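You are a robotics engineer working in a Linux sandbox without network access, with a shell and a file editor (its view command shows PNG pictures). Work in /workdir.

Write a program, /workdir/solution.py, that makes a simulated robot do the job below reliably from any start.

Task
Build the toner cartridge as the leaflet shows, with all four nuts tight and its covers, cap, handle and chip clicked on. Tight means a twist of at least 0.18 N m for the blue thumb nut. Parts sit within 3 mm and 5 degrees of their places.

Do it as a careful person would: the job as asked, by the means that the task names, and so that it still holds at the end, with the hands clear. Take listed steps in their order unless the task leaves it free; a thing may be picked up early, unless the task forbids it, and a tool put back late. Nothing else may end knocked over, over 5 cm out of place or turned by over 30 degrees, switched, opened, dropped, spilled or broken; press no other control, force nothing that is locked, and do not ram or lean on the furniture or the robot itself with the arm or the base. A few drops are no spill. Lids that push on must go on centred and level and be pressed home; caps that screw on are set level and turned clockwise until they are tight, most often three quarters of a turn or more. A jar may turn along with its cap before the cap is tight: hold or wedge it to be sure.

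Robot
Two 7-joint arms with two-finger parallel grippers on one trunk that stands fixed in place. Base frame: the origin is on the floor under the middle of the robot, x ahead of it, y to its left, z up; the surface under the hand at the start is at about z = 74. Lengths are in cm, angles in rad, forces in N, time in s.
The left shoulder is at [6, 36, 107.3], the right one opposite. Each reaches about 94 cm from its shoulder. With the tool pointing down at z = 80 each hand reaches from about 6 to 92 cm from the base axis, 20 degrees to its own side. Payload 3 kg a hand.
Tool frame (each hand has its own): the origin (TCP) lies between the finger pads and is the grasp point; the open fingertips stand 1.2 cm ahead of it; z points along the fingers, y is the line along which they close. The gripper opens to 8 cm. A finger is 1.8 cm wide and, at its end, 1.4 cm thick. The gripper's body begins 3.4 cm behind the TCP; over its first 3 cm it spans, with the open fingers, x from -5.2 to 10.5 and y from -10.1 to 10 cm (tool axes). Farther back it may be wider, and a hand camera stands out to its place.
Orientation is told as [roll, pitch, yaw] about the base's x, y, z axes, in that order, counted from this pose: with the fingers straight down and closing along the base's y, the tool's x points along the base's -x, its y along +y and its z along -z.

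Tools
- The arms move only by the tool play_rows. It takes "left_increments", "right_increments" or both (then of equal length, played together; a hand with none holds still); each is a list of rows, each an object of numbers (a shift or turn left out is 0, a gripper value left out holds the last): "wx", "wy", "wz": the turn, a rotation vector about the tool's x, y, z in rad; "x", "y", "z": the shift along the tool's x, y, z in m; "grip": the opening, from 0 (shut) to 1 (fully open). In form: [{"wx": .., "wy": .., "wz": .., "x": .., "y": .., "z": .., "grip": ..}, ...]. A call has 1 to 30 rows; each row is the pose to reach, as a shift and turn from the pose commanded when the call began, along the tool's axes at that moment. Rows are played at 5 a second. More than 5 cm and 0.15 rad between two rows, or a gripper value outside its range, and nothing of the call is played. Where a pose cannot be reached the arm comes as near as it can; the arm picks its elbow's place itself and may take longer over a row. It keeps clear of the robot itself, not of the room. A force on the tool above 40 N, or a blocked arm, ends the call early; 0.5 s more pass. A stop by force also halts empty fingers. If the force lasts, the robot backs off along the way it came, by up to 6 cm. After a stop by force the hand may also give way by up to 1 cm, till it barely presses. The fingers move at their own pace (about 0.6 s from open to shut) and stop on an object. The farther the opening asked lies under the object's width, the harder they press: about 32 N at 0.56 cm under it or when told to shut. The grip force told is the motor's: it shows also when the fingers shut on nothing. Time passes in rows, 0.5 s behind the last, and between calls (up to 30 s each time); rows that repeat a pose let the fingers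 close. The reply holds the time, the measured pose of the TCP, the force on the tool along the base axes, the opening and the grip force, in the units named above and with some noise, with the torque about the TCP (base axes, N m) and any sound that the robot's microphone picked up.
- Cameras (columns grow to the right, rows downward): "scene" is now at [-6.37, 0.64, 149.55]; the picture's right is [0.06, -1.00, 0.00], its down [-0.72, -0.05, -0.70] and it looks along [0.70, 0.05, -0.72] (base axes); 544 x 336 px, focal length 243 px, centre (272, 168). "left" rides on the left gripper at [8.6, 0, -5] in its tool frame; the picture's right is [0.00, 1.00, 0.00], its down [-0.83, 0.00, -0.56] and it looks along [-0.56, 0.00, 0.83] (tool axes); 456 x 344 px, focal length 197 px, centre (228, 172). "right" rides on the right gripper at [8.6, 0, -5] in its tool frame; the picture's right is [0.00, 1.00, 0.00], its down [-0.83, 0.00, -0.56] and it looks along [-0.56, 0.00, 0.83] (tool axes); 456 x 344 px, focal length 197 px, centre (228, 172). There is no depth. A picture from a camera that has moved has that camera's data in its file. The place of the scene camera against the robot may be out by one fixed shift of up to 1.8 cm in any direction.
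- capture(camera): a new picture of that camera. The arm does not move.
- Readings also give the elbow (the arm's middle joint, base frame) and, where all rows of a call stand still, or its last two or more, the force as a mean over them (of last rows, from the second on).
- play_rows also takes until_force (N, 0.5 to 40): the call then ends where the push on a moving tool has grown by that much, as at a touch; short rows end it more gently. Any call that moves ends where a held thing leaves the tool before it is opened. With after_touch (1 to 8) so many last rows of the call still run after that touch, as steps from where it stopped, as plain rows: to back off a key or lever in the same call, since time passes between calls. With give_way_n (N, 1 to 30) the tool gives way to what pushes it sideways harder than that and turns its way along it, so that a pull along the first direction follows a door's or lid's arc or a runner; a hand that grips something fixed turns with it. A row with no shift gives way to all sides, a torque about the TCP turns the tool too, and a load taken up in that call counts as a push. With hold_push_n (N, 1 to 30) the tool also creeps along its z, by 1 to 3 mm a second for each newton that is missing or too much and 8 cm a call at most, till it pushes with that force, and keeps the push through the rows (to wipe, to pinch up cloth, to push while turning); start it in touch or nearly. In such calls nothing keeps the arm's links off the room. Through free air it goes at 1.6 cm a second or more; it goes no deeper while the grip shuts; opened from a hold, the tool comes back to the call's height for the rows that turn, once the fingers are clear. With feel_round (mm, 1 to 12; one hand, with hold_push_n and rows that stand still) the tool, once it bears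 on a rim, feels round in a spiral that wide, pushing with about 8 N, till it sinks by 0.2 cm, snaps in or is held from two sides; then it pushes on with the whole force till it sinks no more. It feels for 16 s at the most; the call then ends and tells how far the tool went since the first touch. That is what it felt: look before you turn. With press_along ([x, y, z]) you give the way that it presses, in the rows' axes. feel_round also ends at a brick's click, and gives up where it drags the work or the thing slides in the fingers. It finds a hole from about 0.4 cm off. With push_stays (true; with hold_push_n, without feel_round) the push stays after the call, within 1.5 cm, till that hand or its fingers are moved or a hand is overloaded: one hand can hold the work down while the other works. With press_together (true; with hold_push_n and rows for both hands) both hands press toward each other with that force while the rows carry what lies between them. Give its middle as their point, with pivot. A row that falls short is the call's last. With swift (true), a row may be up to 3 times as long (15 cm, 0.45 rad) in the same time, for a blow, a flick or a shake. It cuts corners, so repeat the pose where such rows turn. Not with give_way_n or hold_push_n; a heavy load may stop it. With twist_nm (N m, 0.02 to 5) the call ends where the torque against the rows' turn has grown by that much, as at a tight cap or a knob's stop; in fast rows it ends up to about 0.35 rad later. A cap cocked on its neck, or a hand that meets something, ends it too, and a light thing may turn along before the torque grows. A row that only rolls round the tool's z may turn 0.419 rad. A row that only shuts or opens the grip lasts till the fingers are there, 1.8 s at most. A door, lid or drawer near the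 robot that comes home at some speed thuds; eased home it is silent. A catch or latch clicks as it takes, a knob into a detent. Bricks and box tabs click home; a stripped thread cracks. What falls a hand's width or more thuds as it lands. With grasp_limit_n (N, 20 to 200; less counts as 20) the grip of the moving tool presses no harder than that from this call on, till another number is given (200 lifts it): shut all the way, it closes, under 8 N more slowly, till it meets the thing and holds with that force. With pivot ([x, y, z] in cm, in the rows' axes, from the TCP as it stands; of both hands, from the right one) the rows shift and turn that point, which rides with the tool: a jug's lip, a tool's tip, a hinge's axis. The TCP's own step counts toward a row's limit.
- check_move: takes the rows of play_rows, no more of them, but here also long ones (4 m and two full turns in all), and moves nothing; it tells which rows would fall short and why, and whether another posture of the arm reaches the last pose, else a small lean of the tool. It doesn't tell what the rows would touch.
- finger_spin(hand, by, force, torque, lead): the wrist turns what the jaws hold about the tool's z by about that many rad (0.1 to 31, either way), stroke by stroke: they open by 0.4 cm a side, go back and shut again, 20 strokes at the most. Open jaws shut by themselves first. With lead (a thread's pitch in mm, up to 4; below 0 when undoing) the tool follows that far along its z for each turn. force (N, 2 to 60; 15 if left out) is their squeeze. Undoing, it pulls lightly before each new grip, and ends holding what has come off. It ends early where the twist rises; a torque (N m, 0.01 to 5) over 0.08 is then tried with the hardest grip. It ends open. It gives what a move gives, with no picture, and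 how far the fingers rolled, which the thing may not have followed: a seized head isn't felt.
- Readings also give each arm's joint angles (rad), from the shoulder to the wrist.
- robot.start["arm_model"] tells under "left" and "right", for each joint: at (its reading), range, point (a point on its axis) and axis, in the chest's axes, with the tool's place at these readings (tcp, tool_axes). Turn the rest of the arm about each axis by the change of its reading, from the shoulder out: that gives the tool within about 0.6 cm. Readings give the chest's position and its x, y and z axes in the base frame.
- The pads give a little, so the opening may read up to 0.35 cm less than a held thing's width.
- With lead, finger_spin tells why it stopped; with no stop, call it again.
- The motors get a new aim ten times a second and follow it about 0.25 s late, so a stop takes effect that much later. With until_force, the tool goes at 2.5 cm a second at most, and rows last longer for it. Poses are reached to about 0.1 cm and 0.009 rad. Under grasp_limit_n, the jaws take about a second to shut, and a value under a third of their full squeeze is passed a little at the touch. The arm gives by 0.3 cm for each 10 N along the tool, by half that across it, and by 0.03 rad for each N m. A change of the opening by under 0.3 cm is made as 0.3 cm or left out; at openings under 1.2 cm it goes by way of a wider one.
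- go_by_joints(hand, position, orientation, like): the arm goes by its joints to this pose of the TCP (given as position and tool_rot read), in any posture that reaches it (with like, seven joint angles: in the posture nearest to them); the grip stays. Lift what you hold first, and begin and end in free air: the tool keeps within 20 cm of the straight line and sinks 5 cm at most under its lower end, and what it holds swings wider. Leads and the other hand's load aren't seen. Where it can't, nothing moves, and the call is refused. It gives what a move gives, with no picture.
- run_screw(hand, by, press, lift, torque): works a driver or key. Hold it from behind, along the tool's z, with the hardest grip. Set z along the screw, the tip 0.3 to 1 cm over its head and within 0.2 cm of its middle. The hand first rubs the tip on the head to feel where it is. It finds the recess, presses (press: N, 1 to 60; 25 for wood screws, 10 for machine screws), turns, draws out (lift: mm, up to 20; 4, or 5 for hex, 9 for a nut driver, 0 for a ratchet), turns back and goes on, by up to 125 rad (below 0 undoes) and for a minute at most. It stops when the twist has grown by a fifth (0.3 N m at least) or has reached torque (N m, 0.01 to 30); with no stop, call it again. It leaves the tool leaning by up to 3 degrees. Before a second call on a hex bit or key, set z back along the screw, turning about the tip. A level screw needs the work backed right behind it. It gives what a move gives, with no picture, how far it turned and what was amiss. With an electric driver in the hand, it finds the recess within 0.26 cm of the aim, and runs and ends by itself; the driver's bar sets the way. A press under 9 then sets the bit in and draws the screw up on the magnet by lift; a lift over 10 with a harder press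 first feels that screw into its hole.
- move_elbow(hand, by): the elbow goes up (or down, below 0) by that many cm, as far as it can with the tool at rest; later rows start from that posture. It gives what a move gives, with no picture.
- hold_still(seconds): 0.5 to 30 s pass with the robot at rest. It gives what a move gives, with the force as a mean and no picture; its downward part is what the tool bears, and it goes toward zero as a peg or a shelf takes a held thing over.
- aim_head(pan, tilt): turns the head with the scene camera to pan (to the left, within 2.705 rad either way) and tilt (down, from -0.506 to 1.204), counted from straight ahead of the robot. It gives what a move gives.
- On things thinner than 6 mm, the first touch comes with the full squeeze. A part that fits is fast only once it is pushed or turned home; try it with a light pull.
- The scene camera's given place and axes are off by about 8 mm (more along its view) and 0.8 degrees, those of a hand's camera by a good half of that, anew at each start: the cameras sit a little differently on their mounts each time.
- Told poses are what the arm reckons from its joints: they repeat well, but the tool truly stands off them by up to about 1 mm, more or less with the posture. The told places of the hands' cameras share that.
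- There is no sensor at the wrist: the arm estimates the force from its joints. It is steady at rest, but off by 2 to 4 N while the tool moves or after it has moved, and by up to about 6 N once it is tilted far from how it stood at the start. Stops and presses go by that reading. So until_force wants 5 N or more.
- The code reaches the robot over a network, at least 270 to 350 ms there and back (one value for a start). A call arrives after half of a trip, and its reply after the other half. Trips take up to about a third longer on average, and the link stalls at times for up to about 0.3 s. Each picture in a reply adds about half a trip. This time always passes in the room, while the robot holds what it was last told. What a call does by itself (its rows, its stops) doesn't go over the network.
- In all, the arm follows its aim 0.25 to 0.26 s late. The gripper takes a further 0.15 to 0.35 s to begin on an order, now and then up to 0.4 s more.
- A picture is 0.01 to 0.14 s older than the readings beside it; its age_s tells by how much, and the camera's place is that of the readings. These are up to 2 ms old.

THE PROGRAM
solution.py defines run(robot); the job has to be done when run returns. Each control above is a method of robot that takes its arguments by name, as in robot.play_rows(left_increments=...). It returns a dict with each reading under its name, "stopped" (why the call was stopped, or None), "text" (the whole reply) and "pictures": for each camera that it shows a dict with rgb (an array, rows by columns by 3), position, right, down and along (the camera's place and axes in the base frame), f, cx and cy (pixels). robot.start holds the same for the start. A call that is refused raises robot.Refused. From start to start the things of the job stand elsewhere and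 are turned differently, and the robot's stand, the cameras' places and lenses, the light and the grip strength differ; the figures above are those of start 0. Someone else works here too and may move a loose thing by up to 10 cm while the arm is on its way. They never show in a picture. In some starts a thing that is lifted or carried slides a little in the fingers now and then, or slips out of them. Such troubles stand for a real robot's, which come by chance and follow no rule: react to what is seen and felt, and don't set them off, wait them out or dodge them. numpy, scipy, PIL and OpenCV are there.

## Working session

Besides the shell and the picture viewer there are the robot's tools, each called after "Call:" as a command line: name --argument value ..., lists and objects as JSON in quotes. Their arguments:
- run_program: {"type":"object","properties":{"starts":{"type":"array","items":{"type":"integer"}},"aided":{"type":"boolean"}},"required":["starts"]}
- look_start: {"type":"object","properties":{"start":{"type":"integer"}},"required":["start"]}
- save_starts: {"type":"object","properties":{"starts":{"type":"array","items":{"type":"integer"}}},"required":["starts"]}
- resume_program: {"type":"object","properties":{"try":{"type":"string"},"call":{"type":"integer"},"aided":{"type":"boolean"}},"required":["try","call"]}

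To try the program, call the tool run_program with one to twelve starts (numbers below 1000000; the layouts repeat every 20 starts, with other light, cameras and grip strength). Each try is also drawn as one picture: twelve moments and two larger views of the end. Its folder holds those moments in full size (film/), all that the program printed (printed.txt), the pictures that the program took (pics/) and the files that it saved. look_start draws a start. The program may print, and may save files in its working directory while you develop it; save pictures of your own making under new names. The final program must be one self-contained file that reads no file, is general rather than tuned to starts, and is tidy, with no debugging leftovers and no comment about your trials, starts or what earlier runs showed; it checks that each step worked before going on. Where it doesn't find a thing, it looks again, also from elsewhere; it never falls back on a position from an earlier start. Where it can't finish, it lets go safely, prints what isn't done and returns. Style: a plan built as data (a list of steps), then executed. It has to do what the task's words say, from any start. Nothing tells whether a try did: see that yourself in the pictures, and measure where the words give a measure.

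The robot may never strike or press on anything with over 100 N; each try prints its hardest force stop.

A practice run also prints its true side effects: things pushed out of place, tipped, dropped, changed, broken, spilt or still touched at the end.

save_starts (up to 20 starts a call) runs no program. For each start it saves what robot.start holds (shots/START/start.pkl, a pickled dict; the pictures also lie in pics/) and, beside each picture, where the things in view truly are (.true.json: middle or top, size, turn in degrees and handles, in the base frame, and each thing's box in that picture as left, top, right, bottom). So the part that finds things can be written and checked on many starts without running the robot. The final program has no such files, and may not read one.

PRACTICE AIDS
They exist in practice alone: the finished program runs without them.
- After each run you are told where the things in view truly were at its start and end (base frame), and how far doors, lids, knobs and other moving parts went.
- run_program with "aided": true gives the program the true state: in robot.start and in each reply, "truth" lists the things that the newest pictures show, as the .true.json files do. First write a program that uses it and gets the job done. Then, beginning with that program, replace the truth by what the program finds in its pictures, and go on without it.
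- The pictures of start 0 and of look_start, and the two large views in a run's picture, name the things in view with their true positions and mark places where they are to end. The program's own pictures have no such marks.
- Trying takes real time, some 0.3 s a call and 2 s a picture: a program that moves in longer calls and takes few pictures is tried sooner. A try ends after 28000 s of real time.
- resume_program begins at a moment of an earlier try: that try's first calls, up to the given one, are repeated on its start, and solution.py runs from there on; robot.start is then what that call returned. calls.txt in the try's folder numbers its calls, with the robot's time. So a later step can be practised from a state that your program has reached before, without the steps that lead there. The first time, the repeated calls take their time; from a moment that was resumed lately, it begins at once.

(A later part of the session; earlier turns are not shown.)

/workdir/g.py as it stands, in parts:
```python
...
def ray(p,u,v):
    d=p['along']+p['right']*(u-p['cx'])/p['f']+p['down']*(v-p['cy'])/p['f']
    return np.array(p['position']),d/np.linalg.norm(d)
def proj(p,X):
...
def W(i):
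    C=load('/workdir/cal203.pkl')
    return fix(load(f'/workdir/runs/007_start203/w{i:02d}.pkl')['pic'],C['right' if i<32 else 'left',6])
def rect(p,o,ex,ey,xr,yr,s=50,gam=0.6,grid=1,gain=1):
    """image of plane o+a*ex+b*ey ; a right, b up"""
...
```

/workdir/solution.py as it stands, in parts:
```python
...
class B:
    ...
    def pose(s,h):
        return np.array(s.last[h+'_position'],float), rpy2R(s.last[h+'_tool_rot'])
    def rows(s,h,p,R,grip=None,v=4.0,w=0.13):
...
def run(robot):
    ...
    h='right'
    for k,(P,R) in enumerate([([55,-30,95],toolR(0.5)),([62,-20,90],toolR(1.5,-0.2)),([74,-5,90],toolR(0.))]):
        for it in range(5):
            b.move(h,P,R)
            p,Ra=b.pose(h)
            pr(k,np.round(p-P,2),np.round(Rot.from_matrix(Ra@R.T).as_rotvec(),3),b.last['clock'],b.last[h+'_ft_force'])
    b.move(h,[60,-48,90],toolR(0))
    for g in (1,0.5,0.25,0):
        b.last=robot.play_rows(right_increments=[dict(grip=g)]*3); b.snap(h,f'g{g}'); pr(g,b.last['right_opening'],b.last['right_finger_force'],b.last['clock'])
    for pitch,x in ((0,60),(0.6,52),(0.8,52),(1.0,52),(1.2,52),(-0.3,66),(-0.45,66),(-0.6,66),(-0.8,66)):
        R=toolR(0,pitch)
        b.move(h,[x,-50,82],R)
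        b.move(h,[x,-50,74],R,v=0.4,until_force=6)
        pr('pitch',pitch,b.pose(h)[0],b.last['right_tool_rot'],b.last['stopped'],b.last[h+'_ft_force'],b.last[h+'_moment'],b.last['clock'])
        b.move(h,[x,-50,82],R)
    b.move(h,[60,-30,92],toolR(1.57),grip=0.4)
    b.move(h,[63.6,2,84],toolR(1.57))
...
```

View /workdir/v/a.png

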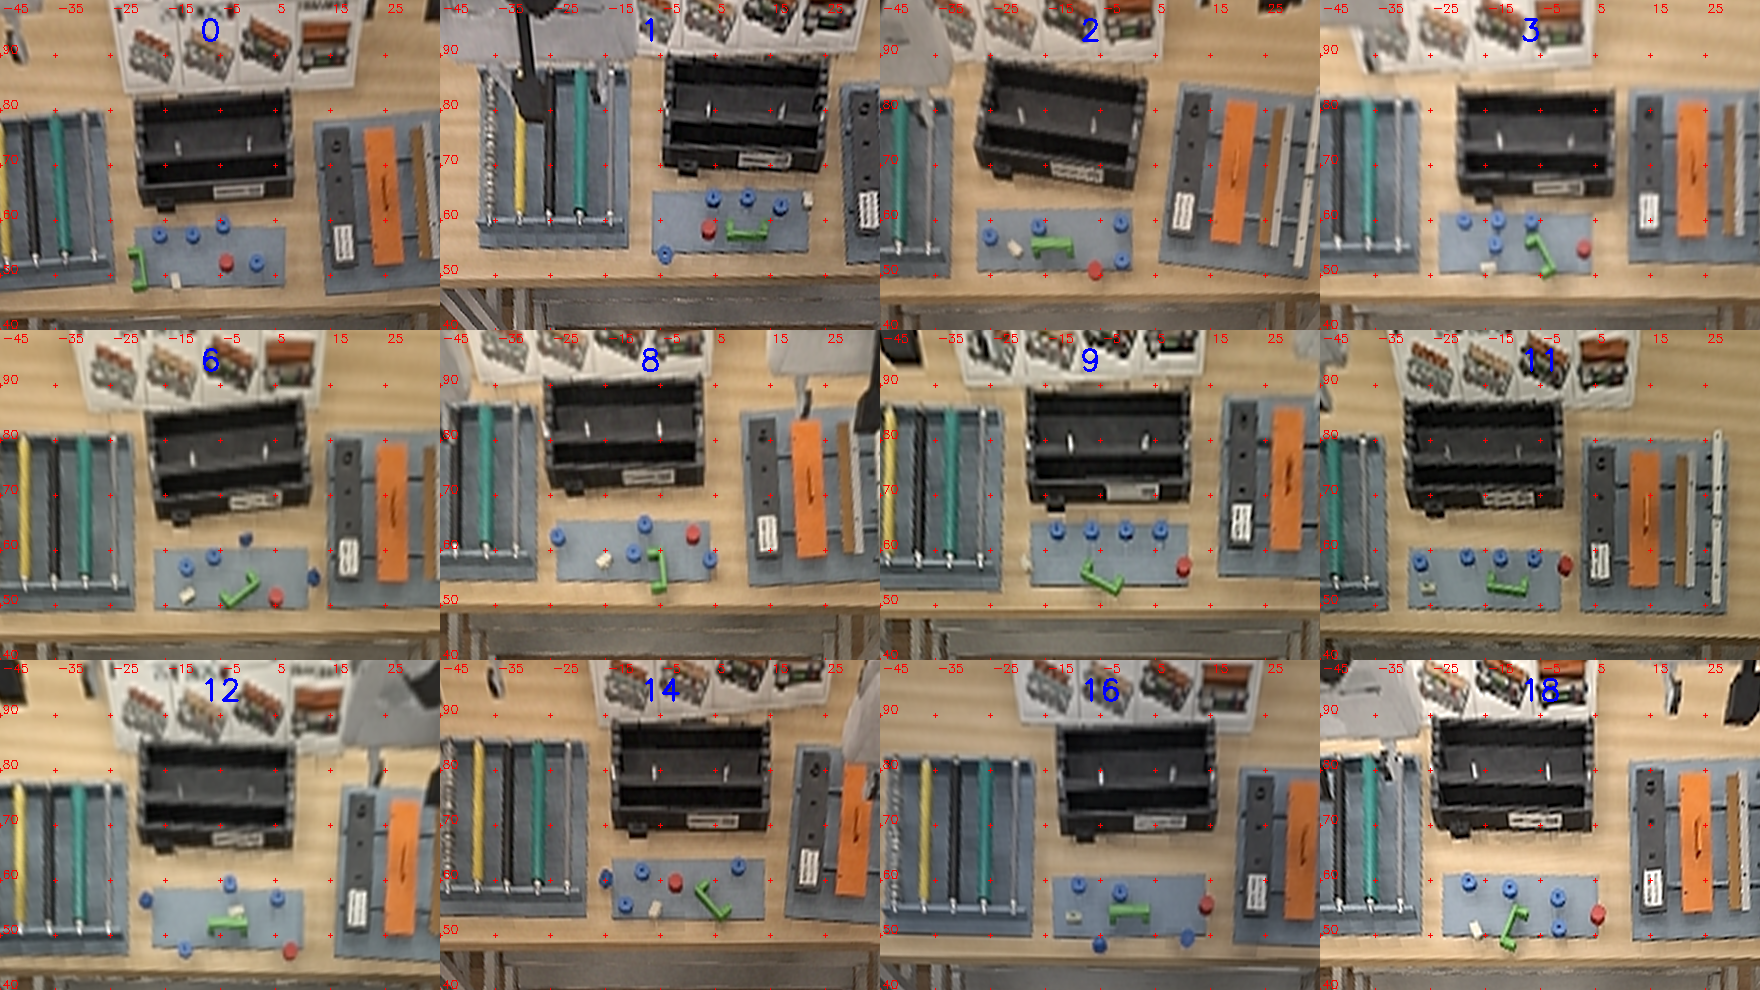

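```bash
mkdir -p /workdir/src; cd /workdir
cat > src/10_geometry.py <<'E'
"""Builds the toner cartridge of the leaflet with two arms.

Lengths are in cm, angles in rad. A pose is a 4 x 4 matrix; "up" is the base's z.
"""
import itertools
import math
from dataclasses import dataclass, field

import cv2
import numpy as np
from scipy import ndimage
from scipy.spatial.transform import Rotation

# ---------------------------------------------------------------- geometry

X, Y, Z = np.eye(3)
HALF = math.pi / 2


def unit(v):
    return v / np.maximum(np.linalg.norm(v, axis=-1, keepdims=True), 1e-9)


def wrap(angle):
    return (angle + math.pi) % (2 * math.pi) - math.pi


def pose(at=(0, 0, 0), turn=None):
    out = np.eye(4)
    out[:3, 3] = at
    if turn is not None:
        out[:3, :3] = turn
    return out


def shift(x=0.0, y=0.0, z=0.0):
    return pose((x, y, z))


def spin(vector):
    return pose(turn=cv2.Rodrigues(np.array(vector, float))[0])


def flat(x, y, z, yaw=0.0):
    return shift(x, y, z) @ spin(Z * yaw)


def inverse(frame):
    return pose(-frame[:3, :3].T @ frame[:3, 3], frame[:3, :3].T)


def apply(frame, points):
    return np.asarray(points, float) @ frame[:3, :3].T + frame[:3, 3]


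def twist(frame):
    """Shift and rotation vector of a pose."""
    return np.r_[frame[:3, 3], Rotation.from_matrix(frame[:3, :3]).as_rotvec()]


def untwist(six):
    return shift(*six[:3]) @ spin(six[3:])


def heading(frame):
    return math.atan2(frame[1, 0], frame[0, 0])


def slant(frame):
    """Angle between a pose's z and the vertical."""
    return math.acos(np.clip(frame[2, 2], -1, 1))


def turn_between(a, b):
    """The shortest turn that takes direction a to direction b."""
    axis = np.cross(a, b)
    if np.linalg.norm(axis) < 1e-6:
        axis = np.cross(a, np.eye(3)[np.argmin(np.abs(a))])
    return spin(unit(axis) * math.acos(np.clip(np.dot(a, b), -1, 1)))


def spaced(low, high, step):
    count = max(1, int(round((high - low) / step)))
    return low + (np.arange(count) + 0.5) * (high - low) / count


def grid(*axes):
    return np.stack(np.meshgrid(*axes, indexing="ij"), -1).reshape(-1, len(axes))


class Shape:
    """A thing made of boxes and rods along its axes, with the edges that show in pictures."""

    def __init__(self, step=0.5):
        self.step = step
        self.boxes = np.zeros((0, 2, 3))
        self.rods = []
        self.points = np.zeros((0, 3))
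        self.tangents = np.zeros((0, 3))
        self.outlined = []

    def line(self, a, b):
        a, b = np.array(a, float), np.array(b, float)
        length = np.linalg.norm(b - a)
        points = a + np.outer(spaced(0, length, self.step), unit(b - a))
        self.points = np.r_[self.points, points]
        self.tangents = np.r_[self.tangents, np.tile(unit(b - a), (len(points), 1))]
        return self

    def loop(self, xs, ys, zs):
        """A rectangle: one of the three is a number, the others are ranges."""
        corners = grid(*[np.atleast_1d(v) for v in (xs, ys, zs)])
        for a, b in ((0, 1), (1, 3), (3, 2), (2, 0)):
            self.line(corners[a], corners[b])
        return self

    def ring(self, centre, axis, radius):
        u, v = np.eye(3)[(axis + 1) % 3], np.eye(3)[(axis + 2) % 3]
        angles = spaced(0, 2 * math.pi, min(self.step / radius, 0.5))[:, None]
        self.points = np.r_[self.points, centre + radius * (u * np.cos(angles) + v * np.sin(angles))]
        self.tangents = np.r_[self.tangents, v * np.cos(angles) - u * np.sin(angles)]
        return self

    def box(self, xs, ys, zs, edges="all"):
        xs, ys, zs = sorted(xs), sorted(ys), sorted(zs)
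        self.boxes = np.r_[self.boxes, np.array([xs, ys, zs], float).T[None]]
        if edges:
            self.loop(xs, ys, zs[1])
        if edges == "all":
            self.loop(xs, ys, zs[0])
            for x, y in itertools.product(xs, ys):
                self.line((x, y, zs[0]), (x, y, zs[1]))
        return self

    def rod(self, centre, axis, span, radius, rims=(0, 1), sides=True):
        rod = (np.array(centre, float), axis, sorted(span), radius)
        self.rods.append(rod)
        if sides:
            self.outlined.append(rod)
        for end in rims:
            self.ring(rod[0] + np.eye(3)[axis] * span[end], axis, radius)
        return self

    def edges(self, eye):
        """Edge points and their directions, with the outlines of the rods as seen from eye."""
        points, tangents = [self.points], [self.tangents]
        for centre, axis, span, radius in self.outlined:
            along = np.eye(3)[axis]
            out = (eye - centre) * (1 - along)
            near = min(radius / max(np.linalg.norm(out), 1e-6), 1.0)
            stations = centre + np.outer(spaced(*span, self.step), along)
            for side in (-1, 1):
                rim = near * unit(out) + side * math.sqrt(1 - near ** 2) * np.cross(along, unit(out))
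                points.append(stations + radius * rim)
                tangents.append(np.tile(along, (len(stations), 1)))
        return np.concatenate(points), np.concatenate(tangents)

    def hides(self, eye, points, grow=-0.03):
        """Which of the points lie behind this shape as seen from eye."""
        rays = points - eye
        rays = np.where(np.abs(rays) < 1e-9, 1e-9, rays)
        a = (self.boxes[None, :, 0] - grow - eye) / rays[:, None]
        b = (self.boxes[None, :, 1] + grow - eye) / rays[:, None]
        enter, leave = np.minimum(a, b).max(2), np.maximum(a, b).min(2)
        hidden = ((enter < leave) & (enter < 1) & (leave > 0)).any(1)
        for centre, axis, span, radius in self.rods:
            across = 1 - np.eye(3)[axis]
            start, way = (eye - centre) * across, rays * across
            square = (way ** 2).sum(1) + 1e-12
            middle = -(way @ start) / square
            spread = middle ** 2 - (start @ start - (radius + grow) ** 2) / square
            half = np.sqrt(np.maximum(spread, 0))
            ends = (centre[axis] + np.array([span[0] - grow, span[1] + grow]) - eye[axis]) / rays[:, axis, None]
            enter, leave = np.maximum(middle - half, ends.min(1)), np.minimum(middle + half, ends.max(1))
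            hidden |= (enter < leave) & (enter < 1) & (leave > 0)
        return hidden

    def distance(self, points):
        """How far each point is from this shape; below zero inside it."""
        middles, halves = self.boxes.mean(1), (self.boxes[:, 1] - self.boxes[:, 0]) / 2
        gaps = [np.abs(points[:, None] - middles) - halves]
        for centre, axis, span, radius in self.rods:
            offset = points - centre
            radial = np.linalg.norm(np.delete(offset, axis, 1), axis=1) - radius
            axial = np.abs(offset[:, axis] - np.mean(span)) - (span[1] - span[0]) / 2
            gaps.append(np.stack([radial, axial, np.minimum(axial, 0)], 1)[:, None])
        gaps = np.concatenate(gaps, 1)
        return (np.linalg.norm(np.maximum(gaps, 0), axis=2) + np.minimum(gaps.max(2), 0)).min(1)

    def solids(self):
        """The corner points of each convex piece."""
        out = [grid(*box.T) for box in self.boxes]
        angles = spaced(0, 2 * math.pi, 0.4)[:, None]
        for centre, axis, span, radius in self.rods:
            along, u, v = np.roll(np.eye(3), -axis, 0)
            rim = centre + radius * (u * np.cos(angles) + v * np.sin(angles))
            out.append(np.r_[rim + along * span[0], rim + along * span[1]])
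        return out
E
cat > src/30_fit.py <<'E'


# ---------------------------------------------------------------- fitting shapes to pictures

class Picture:
    """A picture, the pose of its camera (right, down, along), and what stood in front of it."""

    def __init__(self, data, name, mount=np.eye(4), hands=()):
        axes = np.stack([data["right"], data["down"], data["along"]], 1)
        self.name = name
        self.told = pose(data["position"], Rotation.from_matrix(axes).as_matrix())
        self.camera = self.told @ mount
        self.focal, self.middle = data["f"], np.array([data["cx"], data["cy"]])
        self.rgb = np.asarray(data["rgb"], np.float32)
        self.size = np.array(self.rgb.shape[1::-1])
        self.hands = list(hands)
        self.slopes = {}

    @property
    def eye(self):
        return self.camera[:3, 3]

    def project(self, points):
        local = (points - self.eye) @ self.camera[:3, :3]
        return self.middle + self.focal * local[..., :2] / np.maximum(local[..., 2:], 1e-3)

    def rays(self, pixels):
        flat_part = (np.asarray(pixels, float) - self.middle) / self.focal
        return unit(np.concatenate([flat_part, np.ones_like(flat_part[..., :1])], -1) @ self.camera[:3, :3].T)

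    def on_level(self, pixels, height):
        rays = self.rays(pixels)
        return self.eye + rays * (height - self.eye[2]) / np.minimum(rays[..., 2:], -1e-3)

    def inside(self, pixels, border=3):
        return ((pixels > border) & (pixels < self.size - border)).all(-1)

    def shows(self, points, others=()):
        """Which points are in the picture and not behind a hand or another body."""
        shown = self.inside(self.project(points))
        for shape, frame in self.hands + list(others):
            back = inverse(frame)
            shown[shown] = ~shape.hides(apply(back, self.eye), apply(back, points[shown]), 0.08)
        return shown

    def sample(self, pixels, image=None):
        """Values of the picture, or of an image of its size, at these pixels."""
        image = self.rgb if image is None else image
        spots = pixels.reshape(-1, 2).astype(np.float32) - 0.5
        padded = np.resize(spots, (-(-max(len(spots), 1) // 512) * 512, 2)).reshape(-1, 512, 2)
        values = cv2.remap(image, padded, None, cv2.INTER_LINEAR, borderMode=cv2.BORDER_REPLICATE)
        return values.reshape((-1,) + image.shape[2:])[:len(spots)].reshape(pixels.shape[:-1] + image.shape[2:])

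    def slope_field(self, blur):
        """Edge strength and direction (as a doubled angle) at each pixel, spread by blur pixels."""
        if blur not in self.slopes:
            smooth = cv2.GaussianBlur(np.sqrt(self.rgb + 10), (0, 0), 0.8)
            gx, gy = (cv2.Sobel(smooth, cv2.CV_32F, *order) / 8 for order in ((1, 0), (0, 1)))
            xx, yy, xy = (gx * gx).sum(2), (gy * gy).sum(2), (gx * gy).sum(2)
            doubled = np.stack([xx - yy, 2 * xy], -1) / (xx + yy + 0.25)[..., None]
            self.slopes[blur] = cv2.GaussianBlur(doubled, (0, 0), blur) * math.hypot(1, blur / 1.2)
        return self.slopes[blur]

    def edges_of(self, shape, frame, others=()):
        """The edge points of a body that should show, their pixels and the normals there."""
        eye = apply(inverse(frame), self.eye)
        points, tangents = shape.edges(eye)
        keep = self.inside(self.project(apply(frame, points)))
        keep[keep] = ~shape.hides(eye, points[keep])
        keep[keep] = self.shows(apply(frame, points[keep]), others)
        points, tangents = apply(frame, points[keep]), tangents[keep] @ frame[:3, :3].T
        pixels = self.project(points)
        ways = self.project(points + 0.01 * tangents) - pixels
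        seen_across = np.linalg.norm(np.cross(unit(points - self.eye), tangents), axis=1) > 0.25
        normals = unit(ways)[:, ::-1] * [1, -1]
        return points[seen_across], pixels[seen_across], normals[seen_across]

    def nearest_edges(self, pixels, normals, reach):
        """For each pixel, how far along its normal the likeliest edge lies, and its strength."""
        steps = np.arange(-reach - 1.0, reach + 1.01, 0.5)
        spots = pixels[:, None] + normals[:, None] * steps[:, None]
        sideways = (normals[:, ::-1] * [1, -1])[:, None]
        profile = sum(self.sample(spots + sideways * side) for side in (-0.8, 0, 0.8)) / 3
        slope = np.linalg.norm(ndimage.gaussian_filter1d(profile, 1.0, axis=1, order=1), axis=2) * 2
        left, centre, right = slope[:, :-2], slope[:, 1:-1], slope[:, 2:]
        peak = (centre > left) & (centre >= right) & (centre > 0.2 * slope.max(1, keepdims=True))
        merit = peak * np.sqrt(centre) * np.exp(-(steps[1:-1] / reach) ** 2)
        rows, best = np.arange(len(pixels)), merit.argmax(1)
        a, b, c = left[rows, best], centre[rows, best], right[rows, best]
        offset = steps[1:-1][best] + 0.25 * (a - c) / np.minimum(a - 2 * b + c, -1e-6)
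        found = merit[rows, best] > 0
        return np.where(found, offset, reach), b * found


@dataclass(eq=False)
class Body:
    """A shape at a pose. play: how far a fit may shift and turn it along its own axes."""
    shape: Shape
    frame: np.ndarray
    play: tuple = (1e-4,) * 6
    match: float = 0.0
    count: int = 0
    doubt: np.ndarray = field(default_factory=lambda: np.ones(6))


def fit(pictures, bodies, others=(), mounts=None, reaches=(5, 3, 2, 1.5, 1.5)):
    """Moves the bodies until their edges lie on those in the pictures.

    mounts names the cameras that may be corrected too, each with its play. Sets each body's match,
    the share of its edge points that lie on an edge, and returns the cameras' corrections.
    """
    mounts = mounts or {}
    slots = {name: 6 * (len(bodies) + i) for i, name in enumerate(mounts)}
    weights = 1 / np.concatenate([body.play for body in bodies] + list(mounts.values())) ** 2
    state = np.zeros(len(weights))
    frames, cameras = [body.frame for body in bodies], [picture.camera for picture in pictures]
    for reach in reaches:
        rows, errors, strengths, owners = [], [], [], []
        for picture, (i, body) in itertools.product(pictures, enumerate(bodies)):
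            rest = [(b.shape, b.frame) for b in bodies if b is not body] + list(others)
            points, pixels, normals = picture.edges_of(body.shape, body.frame, rest)
            error, strength = picture.nearest_edges(pixels, normals, reach)
            local = (points - picture.eye) @ picture.camera[:3, :3]
            pull = np.c_[normals, -(normals * local[:, :2]).sum(1) / local[:, 2]] * picture.focal / local[:, 2:]
            own = pull @ picture.camera[:3, :3].T @ body.frame[:3, :3]
            row = np.zeros((len(points), len(state)))
            row[:, 6 * i:6 * i + 6] = np.c_[own, np.cross(apply(inverse(body.frame), points), own)]
            if picture.name in slots:
                row[:, slots[picture.name]:slots[picture.name] + 6] = -np.c_[pull, np.cross(local, pull)]
            rows.append(row)
            errors.append(error)
            strengths.append(strength)
            owners.append(np.full(len(points), i))
        rows, errors, strengths, owners = map(np.concatenate, (rows, errors, strengths, owners))
        trust = strengths ** 2 / (strengths ** 2 + 8.0 ** 2)
        step = np.zeros(len(state))
        for scale in (0.6, 0.4, 0.3, 0.3):
            weight = trust / (1 + ((errors - rows @ step) / (scale * reach)) ** 2) ** 2
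            normal = rows.T @ (rows * weight[:, None]) + np.diag(weights)
            step = np.linalg.solve(normal, rows.T @ (weight * errors) - weights * state)
        state += step
        for i, body in enumerate(bodies):
            body.frame = frames[i] @ untwist(state[6 * i:6 * i + 6])
        for picture, camera in zip(pictures, cameras):
            if picture.name in slots:
                picture.camera = camera @ untwist(state[slots[picture.name]:][:6])
    on_edge = (strengths > 4) * np.exp(-((errors - rows @ step) / 0.9) ** 2)
    doubt = np.sqrt(np.diag(np.linalg.inv(normal)))
    for i, body in enumerate(bodies):
        body.count = int((owners == i).sum())
        body.match = float(on_edge[owners == i].sum() / max(body.count, 12))
        body.doubt = doubt[6 * i:6 * i + 6]
    return {name: untwist(state[slot:slot + 6]) for name, slot in slots.items()}
E
cat > dev.py <<'E'
import glob,pickle,sys,os,time
def source(upto=99):
    return ''.join(open(f).read() for f in sorted(glob.glob('/workdir/src/[0-9]*.py')) if int(os.path.basename(f)[:2])<=upto)
exec(compile(source(),'/workdir/v/all.py','exec'));open('/workdir/v/all.py','w').write(source())
np.set_printoptions(precision=3,suppress=True,linewidth=170)
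def load(f): return pickle.load(open(f,'rb'))
def overlay(pic,bodies,others=(),s=2,gam=0.7,crop=None,flip=True,pad=15):
    im=cv2.resize((255*(pic.rgb/255)**gam).astype(np.uint8)[:,:,::-1],None,fx=s,fy=s,interpolation=cv2.INTER_CUBIC);allp=[]
    for b in bodies:
        rest=[(c.shape,c.frame) for c in bodies if c is not b]+list(others)
        pts,px,n=pic.edges_of(b.shape,b.frame,rest);allp.append(px)
        e,st=pic.nearest_edges(px,n,1.5)
        for p,ee,ss in zip(px,e,st):
            cv2.circle(im,(int((p[0]*s-.5)*16),int((p[1]*s-.5)*16)),12 if s<3 else 18,(0,255,0) if abs(ee)<.7 and ss>4 else (0,0,255),-1,cv2.LINE_AA,4)
    if crop=='auto':
        a=np.concatenate(allp)
        crop=(*np.maximum(a.min(0)-pad,0),*(a.max(0)+pad)) if len(a) else (0,0,50,50)
    if crop is not None: c=[int(x*s) for x in crop];im=im[c[1]:c[3],c[0]:c[2]]
    return np.ascontiguousarray(im[::-1,::-1] if flip and pic.name!='scene' else im)
def tile(ims,out,cols=1):
    rows=[ims[i:i+cols] for i in range(0,len(ims),cols)]
    W=max(sum(i.shape[1] for i in r) for r in rows);M=np.zeros((sum(max(i.shape[0] for i in r) for r in rows),W,3),np.uint8);y=0
    for r in rows:
        x=0
        for i in r: M[y:y+i.shape[0],x:x+i.shape[1]]=i;x+=i.shape[1]
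        y+=max(i.shape[0] for i in r)
    cv2.imwrite(out,M)
def toolpose(r,h): return pose(r[h+'_position'],Rotation.from_euler('xyz',r[h+'_tool_rot']).as_matrix()@np.diag([-1.,1,-1]))
CAL=load('/workdir/cal203.pkl')
def P203(i,f=None):
    h='right' if i<32 else 'left';d=load(f or f'/workdir/runs/007_start203/w{i:02d}.pkl')
    p=Picture(d['pic'],h,untwist(CAL[h,6][:6]));p.tool=toolpose(d['r'],h);p.opening=d['r'][h+'_opening']
    return p
def fit_dims(build,P,items,free=None,reaches=(3,2,1.5,1.5),prior=0.3):
    """items: list of (pictures, Body, others[, build args]); alternates joint GN on dims + body poses"""
    keys=free or list(P);P=dict(P);P0=dict(P)
    for reach in reaches:
        A=[];E=[];S=[]
        for k,it in enumerate(items):
            pics,body,others=it[:3];arg=it[3:] 
            sh=build(P,*arg);body.shape=sh
            alt=[build({**P,q:P[q]+1e-5},*arg) for q in keys]
            for pic in pics:
                eye=apply(inverse(body.frame),pic.eye);base=sh.edges(eye)[0]
                pts,px,n=pic.edges_of(sh,body.frame,others)
                if not len(pts): continue
                from scipy.spatial import cKDTree
                idx=cKDTree(apply(body.frame,base)).query(pts)[1]
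                e,st=pic.nearest_edges(px,n,reach)
                J=np.zeros((len(pts),len(keys)+6*len(items)))
                for j,a in enumerate(alt):
                    q=a.edges(eye)[0]
                    if len(q)==len(base): J[:,j]=((pic.project(apply(body.frame,q[idx]))-px)*n).sum(1)/1e-5
                for j in range(6):
                    J[:,len(keys)+6*k+j]=((pic.project(apply(body.frame@untwist(np.eye(6)[j]*1e-5),base[idx]))-px)*n).sum(1)/1e-5
                A.append(J);E.append(e);S.append(st)
        A,E,S=map(np.concatenate,(A,E,S));tr=S**2/(S**2+64)
        w=np.r_[np.full(len(keys),1/prior**2),np.concatenate([1/np.array(it[1].play)**2 for it in items])]
        x=np.zeros(len(w));cur=np.zeros(len(w));cur[:len(keys)]=[P[q]-P0[q] for q in keys]
        for sc in (.6,.4,.3,.3):
            wt=tr/(1+((E-A@x)/(sc*reach))**2)**2;N=A.T@(A*wt[:,None])+np.diag(w);x=np.linalg.solve(N,A.T@(wt*E)-w*cur)
        for j,q in enumerate(keys): P[q]+=x[j]
        for k,it in enumerate(items): it[1].frame=it[1].frame@untwist(x[len(keys)+6*k:][:6])
    sd=np.sqrt(np.diag(np.linalg.inv(N)))
    print(' '.join(f'{q}={P[q]:.3f}'+(f'(±{sd[j]:.2f})' if sd[j]>.03 else '') for j,q in enumerate(keys)),'| med',round(float(np.median(np.abs(E))),3))
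    for it in items: it[1].shape=build(P,*it[3:])
    return P
E
cat > dims1.py <<'E'
from dev import *
def fingers(P,op):
    s=Shape(0.2)
    for k in(-1,1):
        y=lambda v:k*(op/2+v)
        s.box((-P['w'],P['w']),(y(0),y(P['t'])),(P['z0'],P['z1']),edges=None)
        s.line((P['w'],y(P['p']),P['z0']),(P['w'],y(P['p']),P['z1']))
        s.line((P['w'],y(P['t']),P['z0']),(P['w'],y(P['t']),P['z1']))
        s.line((P['w'],y(0.1),P['z0']),(P['w'],y(P['p']),P['z0']))
        s.line((P['w'],y(0.1),P['z1']),(P['w'],y(P['p']),P['z1']))
    return s
P=dict(w=.9,t=1.4,p=.85,z0=-.8,z1=1.2)
pics=[P203(0,f'runs/008_start203/g{g}.pkl') for g in (1,0.5,0.25,0)]+[P203(40)]
import g as G
ims=[]
for p in pics[:4:3]+pics[4:]:
    d=dict(position=p.eye,right=p.camera[:3,0],down=p.camera[:3,1],along=p.camera[:3,2],f=p.focal,cx=228,cy=172,rgb=p.rgb.astype(np.uint8))
    ims.append(G.rect(d,apply(p.tool,[.9,0,0]),p.tool[:3,1],-p.tool[:3,2],(-7.5,7.5),(-1.8,3.5),80))
tile(ims,'v/a.png')
E
python3 dims1.py
```

```text
Traceback (most recent call last):
  File "/workdir/dims1.py", line 13, in <module>
    pics=[P203(0,f'runs/008_start203/g{g}.pkl') for g in (1,0.5,0.25,0)]+[P203(40)]
          ~~~~^^^^^^^^^^^^^^^^^^^^^^^^^^^^^^^^^
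  File "/workdir/dev.py", line 32, in P203
    p=Picture(d['pic'],h,untwist(CAL[h,6][:6]));p.tool=toolpose(d['r'],h);p.opening=d['r'][h+'_opening']
                                                       ~~~~~~~~^^^^^^^^^^
  File "/workdir/dev.py", line 28, in toolpose
    def toolpose(r,h): return pose(r[h+'_position'],Rotation.from_euler('xyz',r[h+'_tool_rot']).as_matrix()@np.diag([-1.,1,-1]))
                                   ~^^^^^^^^^^^^^^^
KeyError: 'right_position'
```

View /workdir/v/a.png

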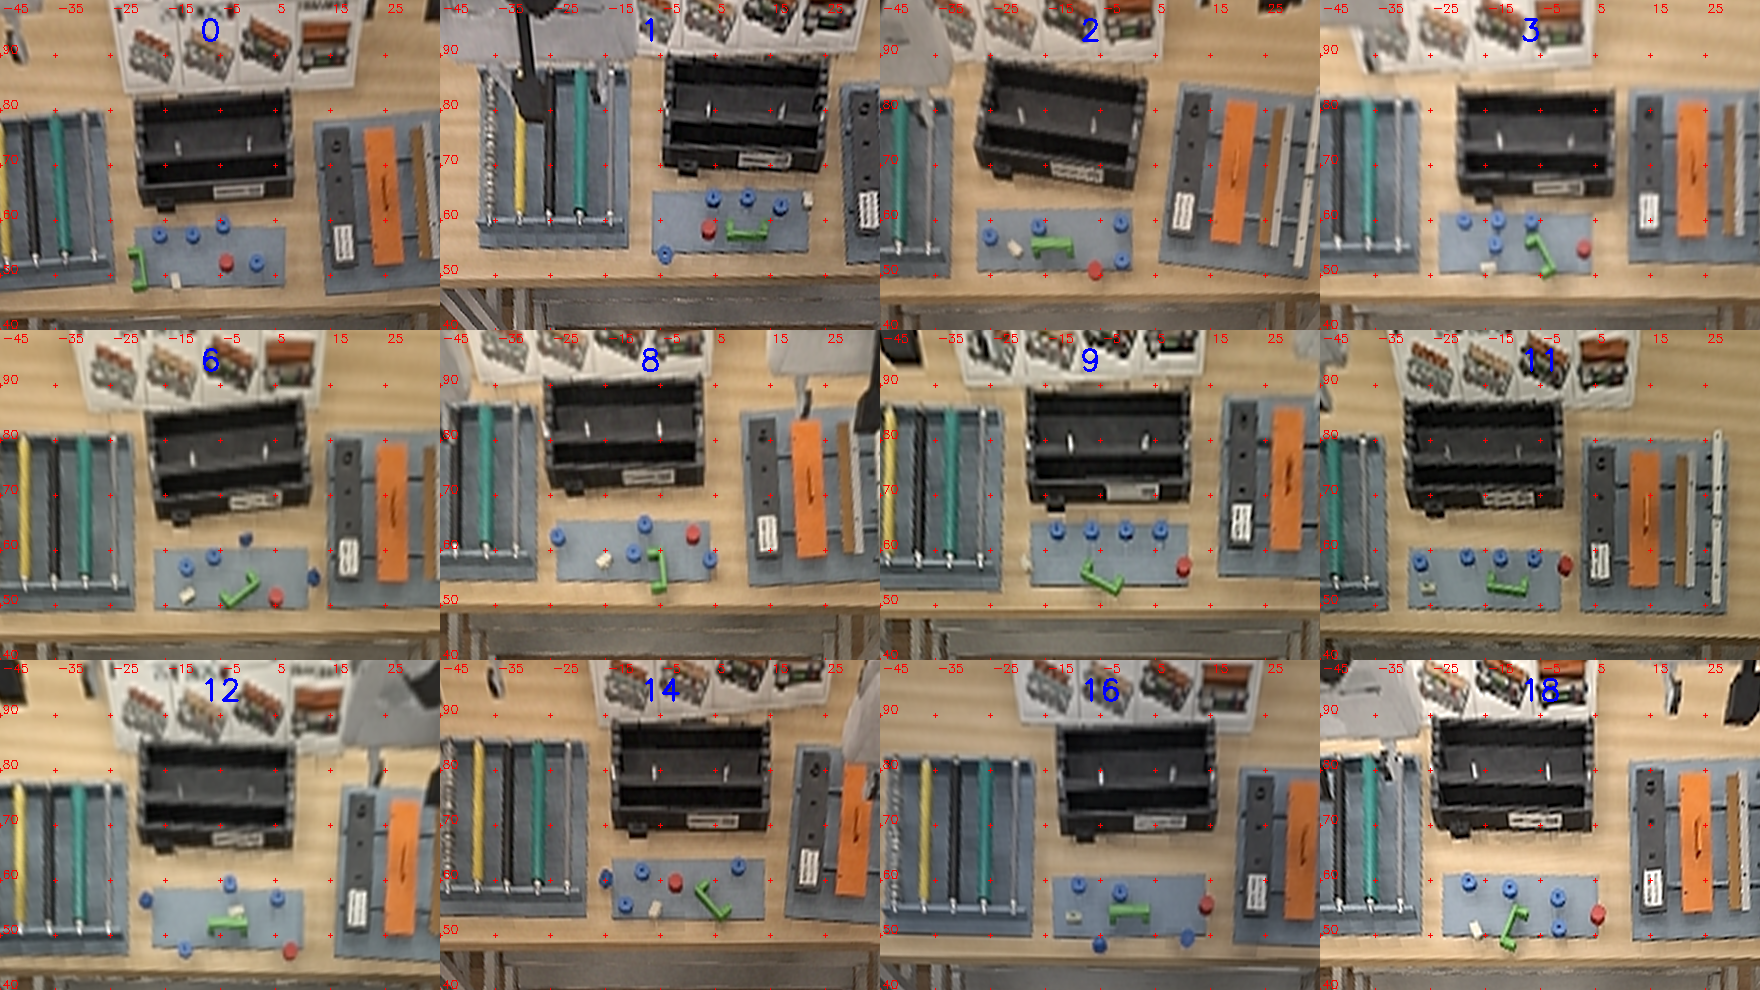

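```bash
cd /workdir; ls; ls src runs
```

```text
ba.py
cal203.pkl
dev.py
dims1.py
g.py
lib0.py
m.py
pics
runs
shots
solution.py
src
start0
v
views1.py
runs:
002_start1
003_start0
004_start0
005_start0
005_start1
005_start2
005_start3
005_start4
005_start5
005_start6
005_start7
005_start8
005_start9
007_start203
008_start203

src:
10_geometry.py
30_fit.py
```

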